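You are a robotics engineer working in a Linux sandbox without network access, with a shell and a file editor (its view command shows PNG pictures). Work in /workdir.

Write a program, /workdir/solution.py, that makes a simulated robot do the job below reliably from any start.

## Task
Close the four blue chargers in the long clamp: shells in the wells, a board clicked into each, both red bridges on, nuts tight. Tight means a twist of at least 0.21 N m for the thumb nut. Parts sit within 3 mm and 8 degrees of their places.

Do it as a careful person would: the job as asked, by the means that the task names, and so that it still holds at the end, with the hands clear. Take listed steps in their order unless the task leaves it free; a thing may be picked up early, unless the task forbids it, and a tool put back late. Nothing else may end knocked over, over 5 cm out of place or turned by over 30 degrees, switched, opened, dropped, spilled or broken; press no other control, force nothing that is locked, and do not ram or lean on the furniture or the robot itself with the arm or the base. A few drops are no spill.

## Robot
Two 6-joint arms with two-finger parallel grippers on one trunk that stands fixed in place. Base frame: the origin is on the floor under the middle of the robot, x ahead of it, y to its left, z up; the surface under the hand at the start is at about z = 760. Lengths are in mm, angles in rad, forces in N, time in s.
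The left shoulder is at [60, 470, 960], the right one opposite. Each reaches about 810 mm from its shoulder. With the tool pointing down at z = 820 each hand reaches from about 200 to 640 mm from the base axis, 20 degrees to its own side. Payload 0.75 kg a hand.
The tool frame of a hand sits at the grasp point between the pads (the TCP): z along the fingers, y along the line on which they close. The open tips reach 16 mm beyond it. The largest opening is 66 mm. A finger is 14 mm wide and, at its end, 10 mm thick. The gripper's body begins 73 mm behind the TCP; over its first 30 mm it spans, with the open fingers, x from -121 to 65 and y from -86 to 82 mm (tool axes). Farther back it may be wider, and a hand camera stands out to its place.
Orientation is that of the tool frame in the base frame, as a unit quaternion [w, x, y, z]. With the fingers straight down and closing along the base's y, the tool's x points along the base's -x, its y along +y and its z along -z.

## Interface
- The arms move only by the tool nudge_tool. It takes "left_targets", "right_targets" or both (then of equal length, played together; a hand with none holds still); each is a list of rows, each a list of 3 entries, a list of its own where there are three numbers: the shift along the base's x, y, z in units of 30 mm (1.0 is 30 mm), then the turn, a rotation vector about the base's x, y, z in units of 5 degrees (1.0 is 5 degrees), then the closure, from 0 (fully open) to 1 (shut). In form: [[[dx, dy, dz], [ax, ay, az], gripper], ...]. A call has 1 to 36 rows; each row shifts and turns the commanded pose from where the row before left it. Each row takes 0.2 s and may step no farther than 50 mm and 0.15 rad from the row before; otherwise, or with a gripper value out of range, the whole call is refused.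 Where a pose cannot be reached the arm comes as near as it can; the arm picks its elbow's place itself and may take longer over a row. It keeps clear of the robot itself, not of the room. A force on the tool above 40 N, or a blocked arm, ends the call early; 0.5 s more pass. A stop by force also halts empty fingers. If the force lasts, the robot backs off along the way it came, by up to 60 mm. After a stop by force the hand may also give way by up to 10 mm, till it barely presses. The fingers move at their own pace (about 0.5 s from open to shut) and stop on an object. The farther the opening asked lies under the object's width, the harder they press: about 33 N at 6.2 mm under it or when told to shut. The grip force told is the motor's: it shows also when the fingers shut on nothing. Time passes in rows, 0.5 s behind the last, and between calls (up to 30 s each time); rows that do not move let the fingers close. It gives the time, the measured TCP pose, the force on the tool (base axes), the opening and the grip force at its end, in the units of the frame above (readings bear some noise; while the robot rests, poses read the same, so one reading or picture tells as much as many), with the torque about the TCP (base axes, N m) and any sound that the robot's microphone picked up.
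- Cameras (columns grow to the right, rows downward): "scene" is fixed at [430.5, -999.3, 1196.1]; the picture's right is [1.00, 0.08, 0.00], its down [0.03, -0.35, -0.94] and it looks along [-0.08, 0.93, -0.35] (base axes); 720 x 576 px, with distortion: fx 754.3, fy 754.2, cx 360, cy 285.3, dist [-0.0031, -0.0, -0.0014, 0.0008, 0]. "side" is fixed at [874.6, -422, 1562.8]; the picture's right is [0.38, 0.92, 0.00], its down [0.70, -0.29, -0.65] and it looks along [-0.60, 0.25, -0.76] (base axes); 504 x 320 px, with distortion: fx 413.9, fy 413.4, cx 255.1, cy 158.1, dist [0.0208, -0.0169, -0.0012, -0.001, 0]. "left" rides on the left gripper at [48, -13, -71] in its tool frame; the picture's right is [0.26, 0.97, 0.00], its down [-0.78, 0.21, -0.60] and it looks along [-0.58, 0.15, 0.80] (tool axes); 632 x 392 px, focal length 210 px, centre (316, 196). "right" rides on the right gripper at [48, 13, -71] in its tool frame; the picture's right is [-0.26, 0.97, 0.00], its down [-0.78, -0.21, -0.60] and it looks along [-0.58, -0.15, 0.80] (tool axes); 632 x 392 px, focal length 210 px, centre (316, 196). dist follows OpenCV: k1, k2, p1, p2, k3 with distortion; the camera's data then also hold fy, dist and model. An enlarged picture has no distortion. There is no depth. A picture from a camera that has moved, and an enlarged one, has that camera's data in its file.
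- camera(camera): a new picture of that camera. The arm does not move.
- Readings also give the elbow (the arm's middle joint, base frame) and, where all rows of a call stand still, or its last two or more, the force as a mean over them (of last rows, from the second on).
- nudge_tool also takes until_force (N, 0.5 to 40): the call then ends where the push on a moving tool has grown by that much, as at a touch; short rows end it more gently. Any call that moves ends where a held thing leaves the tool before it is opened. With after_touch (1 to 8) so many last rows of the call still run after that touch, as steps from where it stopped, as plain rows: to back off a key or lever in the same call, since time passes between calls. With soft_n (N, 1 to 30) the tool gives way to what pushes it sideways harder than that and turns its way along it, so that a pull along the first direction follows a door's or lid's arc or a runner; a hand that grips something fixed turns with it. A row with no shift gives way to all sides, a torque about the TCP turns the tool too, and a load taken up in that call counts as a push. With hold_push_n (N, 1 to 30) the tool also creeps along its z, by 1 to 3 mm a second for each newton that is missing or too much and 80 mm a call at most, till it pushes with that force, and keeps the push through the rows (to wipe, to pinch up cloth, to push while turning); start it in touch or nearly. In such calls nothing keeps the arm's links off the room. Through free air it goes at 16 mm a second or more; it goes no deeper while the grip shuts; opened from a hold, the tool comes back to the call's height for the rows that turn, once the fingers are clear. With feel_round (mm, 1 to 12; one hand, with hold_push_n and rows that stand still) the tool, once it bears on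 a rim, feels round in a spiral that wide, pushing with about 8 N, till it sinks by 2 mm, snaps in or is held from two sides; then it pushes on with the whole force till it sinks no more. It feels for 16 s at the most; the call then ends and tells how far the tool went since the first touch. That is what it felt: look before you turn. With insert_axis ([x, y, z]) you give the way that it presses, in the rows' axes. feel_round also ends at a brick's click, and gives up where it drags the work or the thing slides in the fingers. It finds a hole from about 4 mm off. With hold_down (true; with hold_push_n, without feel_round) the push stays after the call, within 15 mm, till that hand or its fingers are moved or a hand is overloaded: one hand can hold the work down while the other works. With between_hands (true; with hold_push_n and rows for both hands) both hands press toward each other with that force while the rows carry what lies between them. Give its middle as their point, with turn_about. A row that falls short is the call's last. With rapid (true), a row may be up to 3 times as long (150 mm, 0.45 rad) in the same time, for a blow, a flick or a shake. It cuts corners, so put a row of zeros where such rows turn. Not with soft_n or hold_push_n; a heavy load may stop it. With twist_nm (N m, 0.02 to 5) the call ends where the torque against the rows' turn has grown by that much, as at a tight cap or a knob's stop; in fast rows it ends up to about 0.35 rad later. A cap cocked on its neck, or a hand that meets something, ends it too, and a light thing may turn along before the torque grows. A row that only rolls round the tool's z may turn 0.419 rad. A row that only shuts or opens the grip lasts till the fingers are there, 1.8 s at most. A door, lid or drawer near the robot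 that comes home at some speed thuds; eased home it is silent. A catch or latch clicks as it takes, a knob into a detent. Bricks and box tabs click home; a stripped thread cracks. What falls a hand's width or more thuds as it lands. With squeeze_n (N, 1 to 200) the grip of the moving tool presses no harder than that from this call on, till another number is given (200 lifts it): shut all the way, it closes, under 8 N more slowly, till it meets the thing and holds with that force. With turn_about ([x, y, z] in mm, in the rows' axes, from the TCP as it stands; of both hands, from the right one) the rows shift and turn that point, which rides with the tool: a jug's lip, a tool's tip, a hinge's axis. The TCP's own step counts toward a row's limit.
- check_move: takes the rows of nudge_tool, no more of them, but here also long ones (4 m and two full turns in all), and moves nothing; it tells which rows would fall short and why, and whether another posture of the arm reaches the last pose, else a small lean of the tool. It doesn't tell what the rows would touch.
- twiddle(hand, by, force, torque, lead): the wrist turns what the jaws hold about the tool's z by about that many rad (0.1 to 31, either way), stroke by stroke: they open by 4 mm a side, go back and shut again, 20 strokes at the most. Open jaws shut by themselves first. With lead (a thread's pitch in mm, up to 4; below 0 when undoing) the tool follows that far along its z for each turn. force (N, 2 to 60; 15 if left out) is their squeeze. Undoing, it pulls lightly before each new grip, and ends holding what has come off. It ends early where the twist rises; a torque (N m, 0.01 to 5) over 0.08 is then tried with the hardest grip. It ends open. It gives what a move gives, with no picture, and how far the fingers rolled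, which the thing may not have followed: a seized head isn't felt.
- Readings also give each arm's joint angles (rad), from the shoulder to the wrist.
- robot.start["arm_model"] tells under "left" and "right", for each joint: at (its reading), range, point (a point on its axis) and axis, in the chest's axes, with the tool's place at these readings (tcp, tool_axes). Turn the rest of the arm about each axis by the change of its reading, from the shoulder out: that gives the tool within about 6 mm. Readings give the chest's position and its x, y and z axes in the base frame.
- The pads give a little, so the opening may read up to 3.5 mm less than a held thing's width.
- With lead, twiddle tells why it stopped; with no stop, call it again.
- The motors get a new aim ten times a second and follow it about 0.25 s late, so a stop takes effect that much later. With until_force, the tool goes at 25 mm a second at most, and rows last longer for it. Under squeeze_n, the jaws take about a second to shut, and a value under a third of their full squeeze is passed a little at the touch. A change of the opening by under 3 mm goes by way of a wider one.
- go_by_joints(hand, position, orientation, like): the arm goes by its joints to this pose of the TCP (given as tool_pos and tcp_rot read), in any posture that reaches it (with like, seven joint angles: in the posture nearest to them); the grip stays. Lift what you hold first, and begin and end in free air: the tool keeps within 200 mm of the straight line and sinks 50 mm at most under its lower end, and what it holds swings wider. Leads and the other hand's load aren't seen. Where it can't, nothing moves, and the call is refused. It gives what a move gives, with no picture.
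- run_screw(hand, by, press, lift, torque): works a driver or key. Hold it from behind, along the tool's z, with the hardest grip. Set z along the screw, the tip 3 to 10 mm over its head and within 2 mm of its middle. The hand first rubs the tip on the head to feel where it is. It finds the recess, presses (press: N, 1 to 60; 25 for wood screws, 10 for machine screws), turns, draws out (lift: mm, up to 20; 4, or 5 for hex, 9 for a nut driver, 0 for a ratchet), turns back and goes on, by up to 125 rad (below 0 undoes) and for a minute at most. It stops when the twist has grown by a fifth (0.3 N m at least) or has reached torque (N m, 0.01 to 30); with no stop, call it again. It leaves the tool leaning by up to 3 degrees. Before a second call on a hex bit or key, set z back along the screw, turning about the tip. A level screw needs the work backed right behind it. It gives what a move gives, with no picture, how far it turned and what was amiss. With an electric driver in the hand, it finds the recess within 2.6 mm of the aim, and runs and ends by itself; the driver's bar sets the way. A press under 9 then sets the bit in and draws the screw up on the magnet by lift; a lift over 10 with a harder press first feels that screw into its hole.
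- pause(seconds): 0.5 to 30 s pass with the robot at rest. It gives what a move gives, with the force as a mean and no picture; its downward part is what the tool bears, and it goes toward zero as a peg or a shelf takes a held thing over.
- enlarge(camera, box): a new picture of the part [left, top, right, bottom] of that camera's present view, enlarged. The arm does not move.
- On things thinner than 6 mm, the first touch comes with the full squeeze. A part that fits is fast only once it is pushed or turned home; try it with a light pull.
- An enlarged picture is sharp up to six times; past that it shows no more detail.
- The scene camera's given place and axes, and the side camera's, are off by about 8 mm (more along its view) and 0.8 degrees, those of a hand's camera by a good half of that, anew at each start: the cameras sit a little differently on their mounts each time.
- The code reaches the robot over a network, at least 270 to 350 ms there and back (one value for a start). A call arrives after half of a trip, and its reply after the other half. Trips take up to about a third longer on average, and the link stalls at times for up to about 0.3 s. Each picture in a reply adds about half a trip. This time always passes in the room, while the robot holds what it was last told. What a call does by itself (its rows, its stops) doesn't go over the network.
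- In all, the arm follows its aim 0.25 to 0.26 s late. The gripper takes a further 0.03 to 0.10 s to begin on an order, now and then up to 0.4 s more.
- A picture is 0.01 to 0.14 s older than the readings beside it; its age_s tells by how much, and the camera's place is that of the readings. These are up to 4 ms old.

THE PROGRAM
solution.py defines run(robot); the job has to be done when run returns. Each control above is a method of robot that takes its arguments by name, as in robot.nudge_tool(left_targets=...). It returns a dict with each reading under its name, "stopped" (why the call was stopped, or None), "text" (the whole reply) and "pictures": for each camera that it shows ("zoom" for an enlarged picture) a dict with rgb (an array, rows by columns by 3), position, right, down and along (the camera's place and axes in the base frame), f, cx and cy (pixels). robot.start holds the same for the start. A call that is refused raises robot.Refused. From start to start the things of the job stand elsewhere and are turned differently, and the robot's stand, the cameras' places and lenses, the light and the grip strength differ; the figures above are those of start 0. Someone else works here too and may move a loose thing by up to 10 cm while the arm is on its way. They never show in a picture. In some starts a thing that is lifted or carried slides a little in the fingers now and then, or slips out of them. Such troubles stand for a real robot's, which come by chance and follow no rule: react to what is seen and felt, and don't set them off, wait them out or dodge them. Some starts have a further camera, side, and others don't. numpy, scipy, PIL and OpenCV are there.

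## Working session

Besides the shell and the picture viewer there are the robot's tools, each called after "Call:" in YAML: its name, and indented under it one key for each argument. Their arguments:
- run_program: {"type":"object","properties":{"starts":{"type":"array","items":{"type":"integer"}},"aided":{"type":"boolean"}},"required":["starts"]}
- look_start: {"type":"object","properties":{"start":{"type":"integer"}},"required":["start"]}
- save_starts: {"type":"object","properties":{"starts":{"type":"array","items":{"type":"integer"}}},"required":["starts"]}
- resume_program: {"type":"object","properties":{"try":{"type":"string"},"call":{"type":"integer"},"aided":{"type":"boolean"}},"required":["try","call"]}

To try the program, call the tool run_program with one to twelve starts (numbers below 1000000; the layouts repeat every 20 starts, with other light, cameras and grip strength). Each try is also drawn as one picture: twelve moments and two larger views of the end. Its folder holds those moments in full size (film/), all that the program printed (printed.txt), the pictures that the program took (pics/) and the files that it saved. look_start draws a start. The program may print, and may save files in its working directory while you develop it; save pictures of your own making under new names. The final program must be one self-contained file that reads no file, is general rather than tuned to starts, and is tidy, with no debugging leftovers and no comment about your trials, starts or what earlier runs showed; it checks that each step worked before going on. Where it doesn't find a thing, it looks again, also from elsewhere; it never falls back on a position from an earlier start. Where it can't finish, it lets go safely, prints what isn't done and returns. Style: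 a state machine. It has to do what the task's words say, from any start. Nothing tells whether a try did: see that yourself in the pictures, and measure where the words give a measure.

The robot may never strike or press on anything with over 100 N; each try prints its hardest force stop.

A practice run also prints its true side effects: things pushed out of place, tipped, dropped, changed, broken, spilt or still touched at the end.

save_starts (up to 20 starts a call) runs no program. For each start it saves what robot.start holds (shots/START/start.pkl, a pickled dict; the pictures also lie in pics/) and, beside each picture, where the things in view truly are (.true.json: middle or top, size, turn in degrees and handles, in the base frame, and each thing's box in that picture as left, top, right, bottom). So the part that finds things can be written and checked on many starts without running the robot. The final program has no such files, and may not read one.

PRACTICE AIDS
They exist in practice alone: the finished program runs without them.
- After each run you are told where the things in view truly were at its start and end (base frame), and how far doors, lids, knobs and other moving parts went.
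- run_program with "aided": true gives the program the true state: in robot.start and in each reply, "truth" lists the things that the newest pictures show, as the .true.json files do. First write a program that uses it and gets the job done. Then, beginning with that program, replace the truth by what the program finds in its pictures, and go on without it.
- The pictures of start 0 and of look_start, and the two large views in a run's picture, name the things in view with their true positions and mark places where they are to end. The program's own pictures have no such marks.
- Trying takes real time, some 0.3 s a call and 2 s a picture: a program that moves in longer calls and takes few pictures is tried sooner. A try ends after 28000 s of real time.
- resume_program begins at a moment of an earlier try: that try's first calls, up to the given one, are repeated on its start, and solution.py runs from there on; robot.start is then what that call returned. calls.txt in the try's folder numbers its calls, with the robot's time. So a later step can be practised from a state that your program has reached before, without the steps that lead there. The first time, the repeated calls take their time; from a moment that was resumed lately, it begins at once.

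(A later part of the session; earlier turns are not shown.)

```bash
cd /workdir; grep -v "lower n\|load p" runs/038_start227/trace.txt | cut -c1-190 | head -70; for s in 220 236; do echo $s; grep -B6 "was stopped" runs/038_start$s/trace.txt | cut -c1-200; done
```

```text
[10] == 11 nut right cost 1 tilt 0 along 0 from (370 -242 776) to clamp (0 -65 59)
[12]    confirm p9 nut False s0.29/52 moved (0.0 -0.0 0.0 0.0 -0.0 -0.0) at (369.8 -242.0 776.0) 
[14]    confirm p10 nut False s0.33/52 moved (0.0 -0.0 0.0 0.0 -0.0 -0.0) at (369.8 -242.0 776.0) 
[16]    confirm p11 nut False s0.26/52 moved (0.0 -0.0 0.0 0.0 -0.0 -0.0) at (369.8 -242.0 776.0) 
[16] Trouble: the nut is not where it was.
[19] == 11 nut right cost 0 tilt 0 along 0 from (393 -236 776) to clamp (0 -65 59)
[21]    confirm p12 nut True s1.00/52 moved (-1.2 0.2 -0.4 0.3 1.7 -0.0) at (391.4 -236.0 775.5) 
[36]    heard thud
[38] DROP nut (14, 180, [297.0, -312.0, 768.0], -4.0)
[38] Trouble: dropped for practice.
[45] == 11 nut right cost 0 tilt 0 along 0 from (296 -312 776) to clamp (0 -65 59)
[47] Trouble: the nut lies upside down.
[47] == 11 upturned nut right cost 0 tilt 0 along 0 from (296 -312 776) to None (310 -300 776)
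[49]    confirm p18 upturned nut True s1.00/54 moved (1.1 -1.4 -0.7 -0.3 -3.4 -0.0) at (297.5 -313.0 774.9) 
[76]    confirm p20 upturned nut True s1.00/54 moved (-0.2 0.1 -1.9 -0.1 -0.1 0.0) at (311.5 -298.8 774.1) 
[76]  > turn_over
[125] Trouble: the upturned nut had to be righted.
[132] == 11 nut right cost 0 tilt 0 along 0 from (312 -294 776) to clamp (0 -65 59)
[134]    confirm p24 nut True s1.00/52 moved (-0.0 -0.6 -0.2 -0.2 0.9 0.0) at (311.5 -294.4 775.7) 
[151]    heard thud
[153] DROP nut (20, 180, [320.0, -337.0, 768.0], 175.0)
[153] Trouble: dropped for practice.
[160] == 11 nut right cost 0 tilt 0 along 0 from (318 -337 776) to clamp (0 -65 59)
[162] Trouble: the nut lies upside down.
[162] == 11 upturned nut right cost 0 tilt 0 along 0 from (318 -337 776) to None (310 -300 776)
[164]    confirm p30 upturned nut True s1.00/54 moved (1.3 -1.3 -0.6 -0.7 -2.8 -0.0) at (319.4 -338.0 775.1) 
[190]    confirm p32 upturned nut True s1.00/54 moved (-0.2 0.1 -1.5 -0.1 -0.1 0.0) at (310.4 -299.6 774.5) 
[190]  > turn_over
[199] Trouble: the right arm was stopped: stopped in row 1 (right hand): the force on the tool passed its limit at 40 N (the readings are from after the stop); the commanded pose is now the 
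[206] == 11 nut right cost 0 tilt 0 along 0 from (309 -298 775) to clamp (0 -65 59)
[208] Trouble: the nut lies upside down.
[208] == 11 upturned nut right cost 0 tilt 0 along 0 from (309 -298 775) to None (310 -300 776)
[210]    confirm p37 upturned nut True s1.00/54 moved (-0.5 -0.5 -0.6 1.3 4.0 0.0) at (308.1 -298.1 774.8) 
[234]    confirm p39 upturned nut True s1.00/54 moved (-0.0 0.3 -1.5 -0.1 0.0 0.0) at (309.5 -299.4 774.5) 
[234]  > turn_over
[275] Trouble: the upturned nut had to be righted.
[282] == 11 nut right cost 0 tilt 0 along 0 from (311 -293 776) to clamp (0 -65 59)
[284]    confirm p43 nut True s1.00/52 moved (-0.2 -0.1 -0.2 -0.5 0.3 -0.0) at (310.7 -292.9 775.8) 
[300]    heard thud, thud
[302] DROP nut (310, 180, [-32.0, -228.0, 54.0], 120.0)
[302] Trouble: dropped for practice.
[309] == 11 edgewise nut right cost 1 tilt 0 along 0 from (247 -631 774) to None (310 -300 774)
[311]    confirm p48 edgewise nut False s0.12/31 moved (0.0 0.0 0.0 -0.0 0.0 -0.0) at (247.4 -631.5 774.0) 
[313]    confirm p49 edgewise nut False s0.27/42 moved (0.0 0.0 0.0 -0.0 0.0 -0.0) at (247.4 -631.5 774.0) 
[315]    confirm p50 edgewise nut False s0.26/42 moved (0.0 0.0 0.0 -0.0 0.0 -0.0) at (247.4 -631.5 774.0) 
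[315] Trouble: the edgewise nut is not where it was.
[318]  > search
[331] == 11 edgewise nut left cost 1 tilt 0 along 0 from (563 332 774) to None (310 300 774)
[332] Trouble: the left arm was stopped: stopped in row 16 (left hand): the force on the tool passed its limit at 42 N (the readings are from after the stop); the commanded pose is now the m
[339] == 11 edgewise nut left cost 14 tilt 8 along -2 from (643 340 774) to None (310 300 774)
[340] Trouble: the left arm was stopped: stopped in row 19 (left hand): the force on the tool passed its limit at 40 N (the readings are from after the stop); the commanded pose is now the m
[347] == 11 edgewise nut left cost 1 tilt 0 along 0 from (571 219 774) to None (310 300 774)
[350]    missed p63 clamp s0.50/86
[350]    confirm p63 edgewise nut False s0.45/42 moved (0.0 0.0 0.0 0.0 0.0 -0.0) at (571.2 219.4 774.1) 
[352]    missed p64 clamp s0.58/97
[352]    confirm p64 edgewise nut False s0.45/42 moved (0.0 0.0 0.0 0.0 0.0 -0.0) at (571.2 219.4 774.1) 
[354]    confirm p65 edgewise nut False s0.47/42 moved (0.0 0.0 0.0 0.0 0.0 -0.0) at (571.2 219.4 774.1) 
[354] Trouble: the edgewise nut is not where it was.
[358]  > search
[362] == 11 edgewise nut left cost 0 tilt 0 along 0 from (567 297 774) to None (290 300 774)
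[364]    confirm p68 edgewise nut False s0.30/42 moved (-0.0 0.0 -0.0 -0.0 0.0 0.0) at (566.7 297.4 773.9) 
[366]    confirm p69 edgewise nut False s0.28/37 moved (-0.0 0.0 -0.0 -0.0 0.0 0.0) at (566.7 297.4 773.9) 
[368]    confirm p70 edgewise nut False s0.25/42 moved (-0.0 0.0 -0.0 -0.0 0.0 0.0) at (566.7 297.4 773.9) 
[368] Trouble: the edgewise nut is not where it was.
[371]  > search
[373] == 11 edgewise nut left cost 1 tilt 0 along 0 from (462 451 774) to None (370 300 774)
[375]    confirm p72 edgewise nut False s0.14/42 moved (0.0 0.0 0.0 -0.0 0.0 0.0) at (461.7 451.1 774.0) 
[377]    confirm p73 edgewise nut False s0.15/42 moved (0.0 0.0 0.0 -0.0 0.0 0.0) at (461.7 451.1 774.0) 
[379]    confirm p74 edgewise nut False s0.27/34 moved (0.0 0.0 0.0 -0.0 0.0 0.0) at (461.7 451.1 774.0) 
[379] Trouble: the edgewise nut is not where it was.
220
[154] DROP nut (42, 90, [292.0, -222.0, 774.0], -153.0)
[154] Trouble: dropped for practice.
[161] == 11 edgewise nut right cost 0 tilt 0 along 0 from (284 -221 774) to None (310 -300 774)
[163]    confirm p30 edgewise nut True s0.70/42 moved (-0.3 0.9 -0.1 0.1 0.0 -1.0) at (283.1 -220.0 773.8) 
[171]    lower n8 met=False [0.4 0.4 z16.2 F4] [0.4 0.5 z12.5 F2] [-0.4 -0.6 z9.5 F3] [-0.9 -1.0 z6.5 F3] [-0.3 -0.1 z5.9 F2] [0.0 -0.1 z3.2 F3] [0.4 0.4 z0.3 F3]
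[175]    heard thud
[175] Trouble: the right arm was stopped: stopped in row 14 (right hand): the held thing left the tool; the commanded pose is now the measured one.
--
[341]    lower n8 met=False [-1.8 -2.2 z19.1 F4] [-0.5 -1.5 z14.7 F3] [-0.2 -0.7 z9.8 F3] [-0.6 1.3 z6.8 F3] [0.7 0.1 z5.5 F3] [-1.0 -0.6 z3.7 F4] [-0.1 -0.2 z0.7 F3]
[346]    load p57 True s0.89/51 slid (-0.5 -1.0 -0.8 -1.2 -0.0 -0.0) w26.7 
[356]    lower n10 met=True [-0.5 -1.9 z13.6 F2] [0.0 0.3 z13.1 F1] [-0.6 1.2 z11.2 F2] [0.5 -0.7 z10.6 F2] [0.1 -0.9 z9.3 F2] [-0.6 0.1 z9.5 F2] [-0.5 0.7 z8.2 F8]
[361]    confirm p58 upturned nut True s1.00/54 moved (0.2 0.5 -1.7 0.2 -0.2 0.0) at (309.7 -298.7 774.3) 
[361]  > turn_over
[373]    lower n11 met=True [-0.5 -0.1 z12.2 F1] [1.7 -0.0 z10.3 F3] [0.3 -0.8 z8.6 F3] [0.3 0.1 z6.7 F3] [0.6 0.1 z4.2 F3] [-0.1 0.4 z1.4 F8] [0.6 0.6 z1.2 F22]
[374] Trouble: the right arm was stopped: stopped in row 1 (right hand): the force on the tool passed its limit at 43 N (the readings are from after the stop); the commanded pose is now the measured o
236
[254]    lower n7 met=False [-2.1 1.2 z24.2 F4] [-1.3 2.2 z17.3 F3] [-1.2 1.0 z12.5 F4] [-0.2 0.1 z9.5 F3] [0.0 -0.1 z7.3 F3] [-0.3 -0.2 z3.2 F3] [0.3 -0.3 z-0.8 F4]
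[258]    load p47 True s0.88/54 slid (-0.1 -0.3 0.5 -0.8 -0.0 -0.0) w26.5 
[265]    lower n7 met=True [1.5 -0.2 z29.9 F3] [1.3 -0.1 z23.9 F2] [0.0 0.8 z18.4 F3] [-0.2 -0.0 z15.6 F2] [0.3 -0.8 z13.3 F3] [0.4 -0.9 z10.0 F2] [-0.1 -1.0 z9.1 F10]
[270]    confirm p48 upturned nut True s1.00/54 moved (0.2 0.4 -1.2 -0.0 -0.3 0.0) at (310.1 -300.6 774.8) 
[270]  > turn_over
[280]    lower n9 met=True [-1.8 -0.0 z11.4 F2] [-0.5 0.1 z9.8 F2] [-1.2 -0.3 z8.3 F2] [1.0 0.1 z8.7 F1] [0.8 -0.1 z5.6 F3] [0.4 -0.8 z3.4 F2] [0.5 -1.1 z1.3 F15]
[281] Trouble: the right arm was stopped: stopped in row 1 (right hand): the force on the tool passed its limit at 40 N (the readings are from after the stop); the commanded pose is now the measured o
--
[402]    lower n7 met=False [-2.0 -0.4 z28.4 F4] [-0.9 -0.4 z19.7 F4] [-0.0 -0.2 z14.0 F3] [-0.1 0.3 z8.9 F3] [-0.7 0.1 z7.8 F3] [-1.0 -0.0 z4.0 F3] [-1.4 0.3 z0.6 F3]
[406]    load p66 True s0.86/53 slid (-0.4 0.4 0.3 -0.3 0.0 0.0) w26.4 
[415]    lower n9 met=True [0.1 -0.8 z17.4 F2] [-0.9 -1.2 z14.4 F3] [-1.7 -1.3 z12.8 F2] [-0.4 0.5 z12.9 F2] [0.8 -0.5 z10.7 F2] [0.6 0.1 z10.5 F2] [0.7 0.2 z9.1 F9]
[420]    confirm p67 upturned nut True s1.00/54 moved (0.6 0.6 -1.4 0.1 -0.0 -0.0) at (311.2 -299.4 774.6) 
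[420]  > turn_over
[432]    lower n11 met=True [0.0 -1.4 z10.7 F2] [-0.5 -0.9 z10.6 F0] [0.2 1.1 z8.2 F2] [-0.2 0.9 z6.4 F2] [-0.1 0.7 z3.7 F3] [-0.6 0.8 z1.6 F4] [0.2 0.6 z1.5 F24]
[433] Trouble: the right arm was stopped: stopped in row 1 (right hand): the force on the tool passed its limit at 52 N (the readings are from after the stop); the commanded pose is now the measured o
```

```bash
cd /workdir; ls; wc -l src/*; cat dev/opt.py; cat dev/build.sh; ls runs | tail -20
```

```text
__pycache__
dev
old
pics
runs
shots
solution.py
src
start0
tmp
   89 src/10_geometry.py
  233 src/20_arm.py
  203 src/30_pictures.py
  145 src/40_shapes.py
  139 src/50_hand.py
   40 src/60_survey.py
  198 src/70_bench.py
  138 src/80_plans.py
  436 src/90_job.py
 1621 total
STOP=()
#!/bin/bash
# build.sh [experiment files]: concatenates the sources with the harness
cd /workdir; cat src/*.py "$@" dev/harness.py > solution.py; python3 -m py_compile solution.py
034_start191
034_start193
034_start195
034_start196
034_start197
034_start199
035_start196
036_start200
036_start203
036_start211
036_start213
036_start215
036_start216
037_start184
038_start220
038_start222
038_start227
038_start233
038_start236
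038_start237
```

```bash
cd /workdir; cat src/10_geometry.py src/20_arm.py src/30_pictures.py
```

```text
from collections import namedtuple
from contextlib import suppress
from dataclasses import dataclass, replace
from itertools import combinations, islice, product

import cv2
import numpy as np
from scipy.spatial.transform import Rotation

# ------------------------------------------------------------------ geometry
# Lengths are in mm and turns in degrees; a pose is a 4 x 4 matrix.

norm = np.linalg.norm


def turn(x=0.0, y=0.0, z=0.0):
    """The pose that turns by a rotation vector."""
    pose = np.eye(4)
    pose[:3, :3] = cv2.Rodrigues(np.radians([x, y, z]))[0]
    return pose


def shift(x=0.0, y=0.0, z=0.0):
    pose = np.eye(4)
    pose[:3, 3] = x, y, z
    return pose


def frame(place, axes):
    pose = shift(*place)
    left, _, right = np.linalg.svd(axes)
    pose[:3, :3] = left @ right
    return pose


def invert(pose):
    return np.linalg.inv(pose)


def carry(pose, points):
    return np.asarray(points, float) @ pose[:3, :3].T + pose[:3, 3]


def rotation_of(pose):
    return Rotation.from_matrix(pose[:3, :3]).as_rotvec(degrees=True)


def as_vector(pose):
    return np.r_[pose[:3, 3], rotation_of(pose)]


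def as_pose(vector):
    return shift(*vector[:3]) @ turn(*vector[3:])


def gap(start, goal):
    """Shift and turn, in base axes, that lead from one pose to another."""
    return np.r_[goal[:3, 3] - start[:3, 3], rotation_of(goal @ invert(start))]


def advance(pose, step):
    return frame(pose[:3, 3] + step[:3], (turn(*step[3:]) @ pose)[:3, :3])


def heading(pose):
    return np.degrees(np.arctan2(pose[1, 0] - pose[0, 1], pose[0, 0] + pose[1, 1]))


def upright(pose):
    return shift(*pose[:3, 3]) @ turn(z=heading(pose))


def lean_of(pose):
    return np.degrees(np.arccos(np.clip(pose[2, 2], -1, 1)))


def wrap(angle, period=360.0):
    return (angle + period / 2) % period - period / 2


def lattice(*axes):
    return np.stack(np.meshgrid(*axes, indexing="ij"), -1).reshape(-1, len(axes))


def span(half, step):
    count = int(half / step)
    return np.arange(-count, count + 1) * step


# ------------------------------------------------------------------ the arms

DOWN = turn(y=180)          # fingers down, closing along y
ACROSS = turn(z=-90) @ DOWN     # the tool in the frame of a part that it grips across its width
FULL_OPENING = 66.0
TIP_X, TIP_Z = 3.3, 16.0    # middle of the fingertips in the tool frame
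FREE_FORCE = 2.0            # the upward force that friction feigns in a free descent
STILL = [0.0, 0.0, 0.0]


def closure_for(opening):
    return float(np.clip(1 - opening / FULL_OPENING, 0, 1))


class Trouble(Exception):
    """A step did not work; the message says what was seen or felt."""


class Arm:
    """Kinematics of one arm, and moves that close the loop on its readings."""

    def __init__(self, link, name):
        self.link, self.name = link, name
        self.side = 1 if name == "right" else -1
        model = link.robot.start["arm_model"][name]
        shoulder, elbow, wrist = (np.array(model["point"][i]) for i in (1, 3, 5))
        self.shoulder = shoulder + link.robot.start["chest position"]
        self.upper, self.fore = norm(elbow - shoulder), norm(wrist - elbow)
        self.hand = norm(model["tcp"] - wrist)
        self.crook = np.arctan2(60, 300)
        self.limits = np.delete(model["range"], 2, axis=0)
        self.offsets = np.zeros(6)      # true joint angles less their readings
        self.closure = 0.0
        self.command = self.joints_at(self.told)
        self.lead = np.zeros(6)         # how far each joint's command is ahead for the sake of its friction

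    def read(self, what):
        return self.link.latest[f"{self.name}_{what}"]

    @property
    def told(self):
        w, x, y, z = self.read("tcp_rot")
        return frame(self.read("tool_pos"), Rotation.from_quat([x, y, z, w]).as_matrix())

    @property
    def joints(self):
        return self.joints_at(self.told) + self.offsets

    @property
    def pose(self):
        return self.pose_at(self.joints)

    @property
    def opening(self):
        return self.read("width")

    @property
    def force(self):
        return np.array(self.link.latest.get(f"{self.name}_mean force", self.read("contact_force")))

    @property
    def twist(self):
        """The torque against a clockwise turn about the fingers."""
        return -self.told[:3, 2] @ self.read("ft_torque")

    def wrist(self, pose):
        return pose[:3, 3] - pose[:3, 2] * self.hand

    def stretch(self, pose):
        """What is left of the arm's length at this pose."""
        return self.upper + self.fore - norm(self.wrist(pose) - self.shoulder)

    def pose_at(self, joints):
        q = np.degrees(joints * [self.side, 1, 1, self.side, 1, self.side])
        crook = np.degrees(self.crook)
        return (shift(*self.shoulder) @ turn(z=q[0]) @ turn(y=q[1] + crook) @ shift(z=self.upper)
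                @ turn(y=q[2] - crook) @ shift(z=self.fore) @ turn(z=q[3]) @ turn(y=q[4])
                @ turn(z=q[5]) @ shift(z=self.hand))

    def joints_at(self, pose):
        out = self.wrist(pose) - self.shoulder
        cosine = (out @ out - self.upper ** 2 - self.fore ** 2) / (2 * self.upper * self.fore)
        bend = np.arccos(np.clip(cosine, -1, 1))
        rise = (np.arctan2(norm(out[:2]), out[2])
                - np.arctan2(self.fore * np.sin(bend), self.upper + self.fore * np.cos(bend)))
        yaw = np.arctan2(out[1], out[0])
        hand = (turn(z=np.degrees(yaw)) @ turn(y=np.degrees(rise + bend))).T @ pose
        return np.array([self.side * yaw, rise - self.crook, bend + self.crook,
                         self.side * np.arctan2(hand[1, 2], hand[0, 2]), np.arccos(hand[2, 2]),
                         self.side * np.arctan2(hand[2, 1], -hand[2, 0])])

    def reaches(self, pose, spare=8.0):
        if self.stretch(pose) < spare:
            return False
        joints = self.joints_at(pose)
        return bool(np.all(joints > self.limits[:, 0] + 0.1) and np.all(joints < self.limits[:, 1] - 0.1))

    def dead_band(self, pose):
        """How far, in rad, each joint's command must lead before the joint moves; the shoulder's grows with its load."""
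        out = norm((self.wrist(pose) - self.shoulder)[:2])
        return np.array([3.0, 3 + 0.026 * out, 7.0, 2.5, 3.0, 3.5]) / 1000

    def send(self, commands, rest=0, **options):
        """Commands a path of joint readings, then stands still for some rows."""
        rows = []
        for command in commands:
            step, self.command = gap(self.pose_at(self.command), self.pose_at(command)), command
            parts = int(max(norm(step[:3]) / 48, norm(step[3:]) / 8.5)) + 1
            rows += [[(step[:3] / parts / 30).tolist(), (step[3:] / parts / 5).tolist(), self.closure]] * parts
        rows += [[STILL, STILL, self.closure]] * rest
        for first in range(0, len(rows), 36):
            reply = self.link.call("nudge_tool", **{f"{self.name}_targets": rows[first:first + 36]}, **options)
            if reply["stopped"]:
                self.command, self.lead = self.joints_at(self.told), np.zeros(6)
                raise Trouble(f"the {self.name} arm was stopped: {reply['stopped']}")

    def take_command(self):
        """Sets the command to the present pose, so that it is exactly known from here on."""
        self.command, self.lead = self.joints_at(self.told), np.zeros(6)
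        self.link.call("go_by_joints", hand=self.name, position=self.read("tool_pos"),
                       orientation=self.read("tcp_rot"), like=self.read("joint angles"))

    def play(self, path, rest=0, **options):
        """Runs through a path of joint angles; the command of a joint that turns back first crosses its dead band."""
        last, commands = self.joints, []
        sag = self.command - self.lead - last
        for joints in path:
            way, last = np.clip((joints - last) / 0.002, -1, 1), joints
            self.lead = self.lead + abs(way) * (np.sign(way) * self.dead_band(self.pose_at(joints)) - self.lead)
            commands.append(joints + sag + self.lead)
        self.send(commands, rest, **options)

    def roll(self, angle, nudge=STILL, **options):
        """Turns the last joint to an angle, while the tool's command shifts by the nudge."""
        change = self.joints_at(shift(*nudge) @ self.pose_at(self.command)) - self.command
        change[5] = angle - self.command[5]
        count = int(abs(change[5]) / 0.147) + 1
        self.send(self.command + np.outer(np.arange(1, count + 1) / count, change), **options)

    def steer(self, miss, point):
        """One small step of a point that rides with the tool. The stiff elbow is never turned back for a correction."""
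        joints, here = self.joints, self.pose @ point
        slopes = np.transpose([gap(here, self.pose_at(joints + 0.001 * unit) @ point) for unit in np.eye(6)])
        vertical = np.linalg.solve(slopes, [0, 0, miss[2], 0, 0, 0])
        change = np.zeros(6)
        change[2] = np.clip(np.linalg.solve(slopes, miss)[2], *sorted([0, 1.6 * vertical[2]]))
        rising = miss[2] != 0
        weights = np.array([3, 3, 2 * rising, 0.5, 0.5, 1.5])
        free = np.array([True, rising, False, True, True, True])
        change[free] = np.linalg.lstsq(slopes[:, free] * weights[:, None], (miss - slopes @ change) * weights)[0]
        self.play([joints + change / 1000 * part for part in (1 / 3, 2 / 3, 1)])

    def lower(self, goal, point, mouth, aim=0.8, push=6.0, until=lambda: False):
        """Lets a point down to the goal, lined up to within aim at the height of the mouth. Tells whether it met something."""
        free_forces, pauses = [FREE_FORCE], 0
        for _ in range(70):
            miss = gap(self.pose @ point, goal)
            height, aside = -miss[2], norm(miss[:2])
            if height < 0.8:
                return False
            step, gain = min(height, max(3.0, (height - mouth) / 3)), 0.45
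            if height < mouth - 3:
                gain *= max(0.0, 1 - 1 / max(aside, 1))
            elif aside > aim + 0.3 * max(height - step - mouth, 0) and pauses < 8:
                step, gain, pauses = 0.0, 0.7, pauses + 1
            self.steer(np.r_[miss[:2] * gain, -step, miss[3:] * 0.45], point)
            if until() or self.force[2] > np.median(free_forces) + push:
                return True
            if step and height + gap(self.pose @ point, goal)[2] > step / 2:
                free_forces.append(self.force[2])
        raise Trouble(f"the {self.name} hand did not get down")

    def rise(self, height, step=8.0):
        """Goes straight up in corrected steps."""
        goal = shift(z=height) @ self.pose
        for _ in range(20):
            miss = gap(self.pose, goal)
            if miss[2] < 3:
                return
            self.steer(np.r_[miss[:2] * 0.6, min(miss[2], step), miss[3:] * 0.45], np.eye(4))
        raise Trouble(f"the {self.name} hand did not get up")

    def drawn_in(self, pose):
        """The pose, moved level toward the shoulder if it is out of reach."""
        out = self.wrist(pose) - self.shoulder
        level = np.sqrt((self.upper + self.fore - 10) ** 2 - out[2] ** 2)
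        return shift(*out[:2] * min(level / norm(out[:2]) - 1, 0)) @ pose

    def attitude(self, pose):
        """Wrist place, lean and spin of a pose, with the spin counted as the last joint can follow."""
        flipped = pose @ DOWN
        axis = np.cross([0, 0, 1], flipped[:3, 2])
        lean = axis / max(norm(axis), 1e-9) * lean_of(flipped)
        out = self.wrist(pose) - self.shoulder
        bearing = np.degrees(np.arctan2(out[1], out[0]))
        return np.r_[self.wrist(pose), lean, bearing + wrap(heading(turn(*-lean) @ flipped) - bearing)]

    def sweep(self, *goals, pace=35.0):
        """A long move through free air, by way of the given poses."""
        path, last = [], self.attitude(self.pose)
        for goal in goals:
            change = self.attitude(goal) - last
            count = int(1.3 * max(norm(change[:3]) / pace, norm(change[3:]) / 7.5)) + 1
            for t in np.arange(1, count + 1) / count:
                at = last + change * (t + t * t * (3 - 2 * t)) / 2
                pose = shift(*at[:3]) @ turn(*at[3:6]) @ turn(z=at[6]) @ DOWN @ shift(z=self.hand)
                path.append(self.joints_at(pose))
            last = last + change
        self.play(path, rest=1)

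    def set_opening(self, opening, **options):
        self.closure = closure_for(opening)
        self.play([], rest=3, **options)


class Link:
    """The robot's calls, its newest readings and how many boards it has heard click home and stay there."""

    def __init__(self, robot):
        self.robot, self.latest, self.clicks = robot, robot.start, 0

    def call(self, control, **arguments):
        try:
            reply = getattr(self.robot, control)(**arguments)
        except self.robot.Refused as refusal:
            raise Trouble(f"{control} was refused: {refusal}") from refusal
        if "right_tool_pos" in reply:
            self.latest = reply
        heard = str(reply.get("heard"))
        self.clicks += heard.count("snap") - heard.count("pop")
        return reply


# ------------------------------------------------------------------ pictures and outlines
# An outline is an array with one row for each sample of an edge: its point, its tangent, and
# the mix of colours that rises toward the inside (on the tangent's left, seen from the camera).

RED, GREEN, BLUE = np.eye(3)
ANY_CHANGE = np.zeros(3)


def outline(points, tangents, colour):
    return np.c_[points, tangents, np.tile(colour, (len(points), 1))]


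def line(start, end, count, colour):
    start, way = np.array(start, float), np.subtract(end, start)
    along = (np.arange(count)[:, None] + 1.0) / (count + 1)
    return outline(start + way * along, np.tile(way / norm(way), (count, 1)), colour)


def rectangle(half, z, spacing, colour):
    corners = [np.array([sx * half[0], sy * half[1], z]) for sx, sy in ((-1, -1), (1, -1), (1, 1), (-1, 1))]
    return np.vstack([line(a, b, max(int(norm(b - a) / spacing), 2), colour)
                      for a, b in zip(corners, corners[1:] + corners[:1])])


def stadium(half, z, spacing, colour):
    """An oblong along y with round ends; with equal halves, a circle."""
    radius, straight = half[0], half[1] - half[0]
    count = int(np.pi * radius / spacing) + 1
    angle = (np.arange(count) + 0.5) / count * np.pi
    cos, sin = np.cos(angle), np.sin(angle)
    end = outline(np.c_[radius * cos, straight + radius * sin, z + 0 * cos], np.c_[-sin, cos, 0 * cos], colour)
    if straight > 0:
        side = line((radius, -straight, z), (radius, straight, z), int(2 * straight / spacing), colour)
        end = np.vstack([side, end])
    return np.vstack([end, placed(turn(z=180), end)])


def placed(pose, edges):
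    return np.c_[carry(pose, edges[:, :3]), edges[:, 3:6] @ pose[:3, :3].T, edges[:, 6:]]


Block = namedtuple("Block", "pose half")


def block(pose, half, low, high):
    return Block(pose @ shift(z=(low + high) / 2), np.array([*half, (high - low) / 2]))


def corners(body):
    return carry(body.pose, lattice(*[(-half, half) for half in body.half]))


def clearance(points, blocks):
    """The least distance from the points to the blocks; negative inside one."""
    least = np.inf
    for pose, half in blocks:
        beyond = abs(carry(invert(pose), points)) - half
        least = min(least, (norm(np.maximum(beyond, 0), axis=1) + np.minimum(beyond.max(1), 0)).min())
    return least


def in_sight(points, eye, blocks):
    """Which points no block hides from the eye."""
    clear = np.ones(len(points), bool)
    for pose, half in blocks:
        back = invert(pose)
        start, way = carry(back, points), carry(back, eye) - carry(back, points) + 1e-9
        crossings = np.stack([(-half - start) / way, (half - start) / way])
        enter, leave = crossings.min(0).max(1), crossings.max(0).min(1)
        clear &= (enter > leave) | (leave < 0) | (enter > 1)
    return clear


def sample(image, pixels):
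    pixels = np.asarray(pixels, np.float32)
    flat = pixels.reshape(len(pixels), -1, 2)
    values = cv2.remap(image, flat, None, cv2.INTER_LINEAR, borderMode=cv2.BORDER_REPLICATE)
    return values.reshape(pixels.shape[:-1] + image.shape[2:])


Fit = namedtuple("Fit", "pose support count information")


class Shot:
    """One picture, with the pose of its camera and the part of it that the fingers leave free."""

    def __init__(self, picture):
        axes = np.transpose([picture["right"], picture["down"], picture["along"]])
        self.pose = frame(picture["position"], axes)
        self.focal, self.centre = picture["f"], np.array([picture["cx"], picture["cy"]]) - 0.5
        self.rgb = picture["rgb"].astype(np.float32)
        self.free = np.zeros(self.rgb.shape[:2], np.float32)
        self.uncover()

    @property
    def eye(self):
        return self.pose[:3, 3]

    def project(self, points):
        ahead = carry(invert(self.pose), points)
        depth = ahead[..., 2:]
        return np.where(depth > 5, ahead[..., :2] / np.maximum(depth, 5) * self.focal + self.centre, -1e4)

    def sees(self, points):
        return sample(self.free, self.project(points)) > 0.9

    def uncover(self):
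        self.free[3:-3, 3:-3] = 1

    def cover(self, points, margin=3):
        """Marks the convex body with these corner points as hiding what lies behind it."""
        hull = cv2.convexHull(self.project(points).round().astype(np.int32))
        cv2.fillConvexPoly(self.free, hull, 0)
        cv2.polylines(self.free, [hull], True, 0, int(2 * margin * self.focal / 210) + 1)

    def traces(self, edges):
        """Pixels of the samples, and the unit steps across them toward the inside."""
        pixels = self.project(edges[:, :3])
        along = self.project(edges[:, :3] + 0.05 * edges[:, 3:6]) - pixels
        along /= norm(along, axis=1, keepdims=True) + 1e-12
        return pixels, along @ [[0, -1], [1, 0]]

    def rise(self, edges, pixels, across, width):
        """How steeply each edge's colour rises at these pixels, given as (edge, candidate, 2)."""
        step = across[:, None] * width
        change = sample(self.rgb, pixels + step) - sample(self.rgb, pixels - step)
        colours = edges[:, None, 6:]
        return np.where(colours.any(2), (change * colours).sum(2), norm(change, axis=2) / 2)

    def measure(self, edges, reach):
        """Where the picture's edges lie within reach of the samples, and how far each is trusted."""
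        pixels, across = self.traces(edges)
        offsets = span(reach + 1, 0.5)
        probes = pixels[:, None] + offsets[:, None] * across[:, None]
        sideways = (across @ [[0, 1], [-1, 0]])[:, None]
        rise = sum(self.rise(edges, probes + k * sideways, across, 0.75) for k in (-1, 0, 1)) / 3
        before, here, after = rise[:, :-2], rise[:, 1:-1], rise[:, 2:]
        merit = np.where((here >= before) & (here > after), here * np.exp(-0.5 * (offsets[1:-1] / reach) ** 2), -1)
        best = np.arange(len(edges)), merit.argmax(1)
        bend = np.minimum(before[best] - 2 * here[best] + after[best], -1e-6)
        offset = offsets[1:-1][best[1]] + 0.25 * np.clip((before[best] - after[best]) / bend, -1, 1)
        trust = np.where(merit[best] > 3, np.minimum(here[best] / 15, 1), 0)
        return pixels + offset[:, None] * across, across, trust

    def exposed(self, model, pose, blocks):
        """The part of an outline that no block hides when it lies at this pose."""
        return model[in_sight(carry(pose, model[:, :3]), self.eye, blocks)]

    def visible(self, model, pose):
        edges = placed(pose, model)
        return edges[self.sees(edges[:, :3])] if len(edges) else edges

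    def lengths(self, edges):
        """How much edge in the picture each sample stands for."""
        return np.minimum(norm(np.gradient(self.project(edges[:, :3]), axis=0), axis=1), 8)

    def search(self, model, pose, moves, width=1.5):
        """Of the poses move @ pose, the one whose outline lies best on the picture's edges."""
        edges = self.visible(model, pose)
        if len(edges) < 8:
            return pose
        along = np.cumsum(self.lengths(edges))
        edges = edges[np.unique(np.searchsorted(along, np.linspace(0, along[-1], 100)))]
        pixels = self.project((edges[:, :3] @ moves[:, :3, :3].reshape(-1, 3).T).reshape(len(edges), -1, 3)
                              + moves[:, :3, 3])
        rise = self.rise(edges, pixels, self.traces(edges)[1], width) * sample(self.free, pixels)
        return moves[np.clip(rise, -10, 30).sum(0).argmax()] @ pose

    def fit(self, model, pose, pivot, spread, reaches=(4, 3, 2), expected=None):
        """Fits a pose to the edges, as a shift and turn of the expected one in the pivot's frame."""
        expected = pose if expected is None else expected
        prior = np.linalg.inv(spread if np.ndim(spread) == 2 else np.diag(np.square(spread, dtype=float)))
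        support, edges, information = 0.0, [], np.zeros((6, 6))
        for reach in reaches:
            edges = self.visible(model, pose)
            if len(edges) < 6:
                return Fit(pose, 0.0, 0, prior)
            found, across, trust = self.measure(edges, reach)
            points = carry(invert(pose), edges[:, :3])
            for _ in range(4):
                ahead = carry(invert(self.pose) @ pose, points)
                miss = ((self.project(carry(pose, points)) - found) * across).sum(1)
                slope = np.c_[across, -(across * ahead[:, :2]).sum(1) / ahead[:, 2]] * self.focal / ahead[:, 2:]
                slope = slope @ (invert(self.pose) @ pivot)[:3, :3]
                slope = np.c_[slope, np.radians(np.cross(carry(invert(pivot) @ pose, points), slope))]
                weight = trust / (1 + (miss / (0.25 * reach)) ** 2)
                information = slope.T @ (slope * weight[:, None])
                strayed = as_vector(invert(pivot) @ pose @ invert(expected) @ pivot)
                step = np.linalg.solve(information + prior, slope.T @ (weight * miss) + prior @ strayed)
                pose = pivot @ as_pose(-step) @ invert(pivot) @ pose
            support = float(np.average(trust * (abs(miss) < 1.0), weights=self.lengths(edges)))
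        return Fit(pose, support, len(edges), information + prior)


def moves_about(pivot, *axes):
    """All combinations of these shifts along x, y, z and turns about them, in the pivot's frame."""
    steps = lattice(*axes)
    moves = np.tile(np.eye(4), (len(steps), 1, 1))
    moves[:, :3, 3] = steps[:, :3]
    moves[:, :3, :3] = Rotation.from_rotvec(steps[:, 3:], degrees=True).as_matrix()
    return pivot @ moves @ invert(pivot)
```

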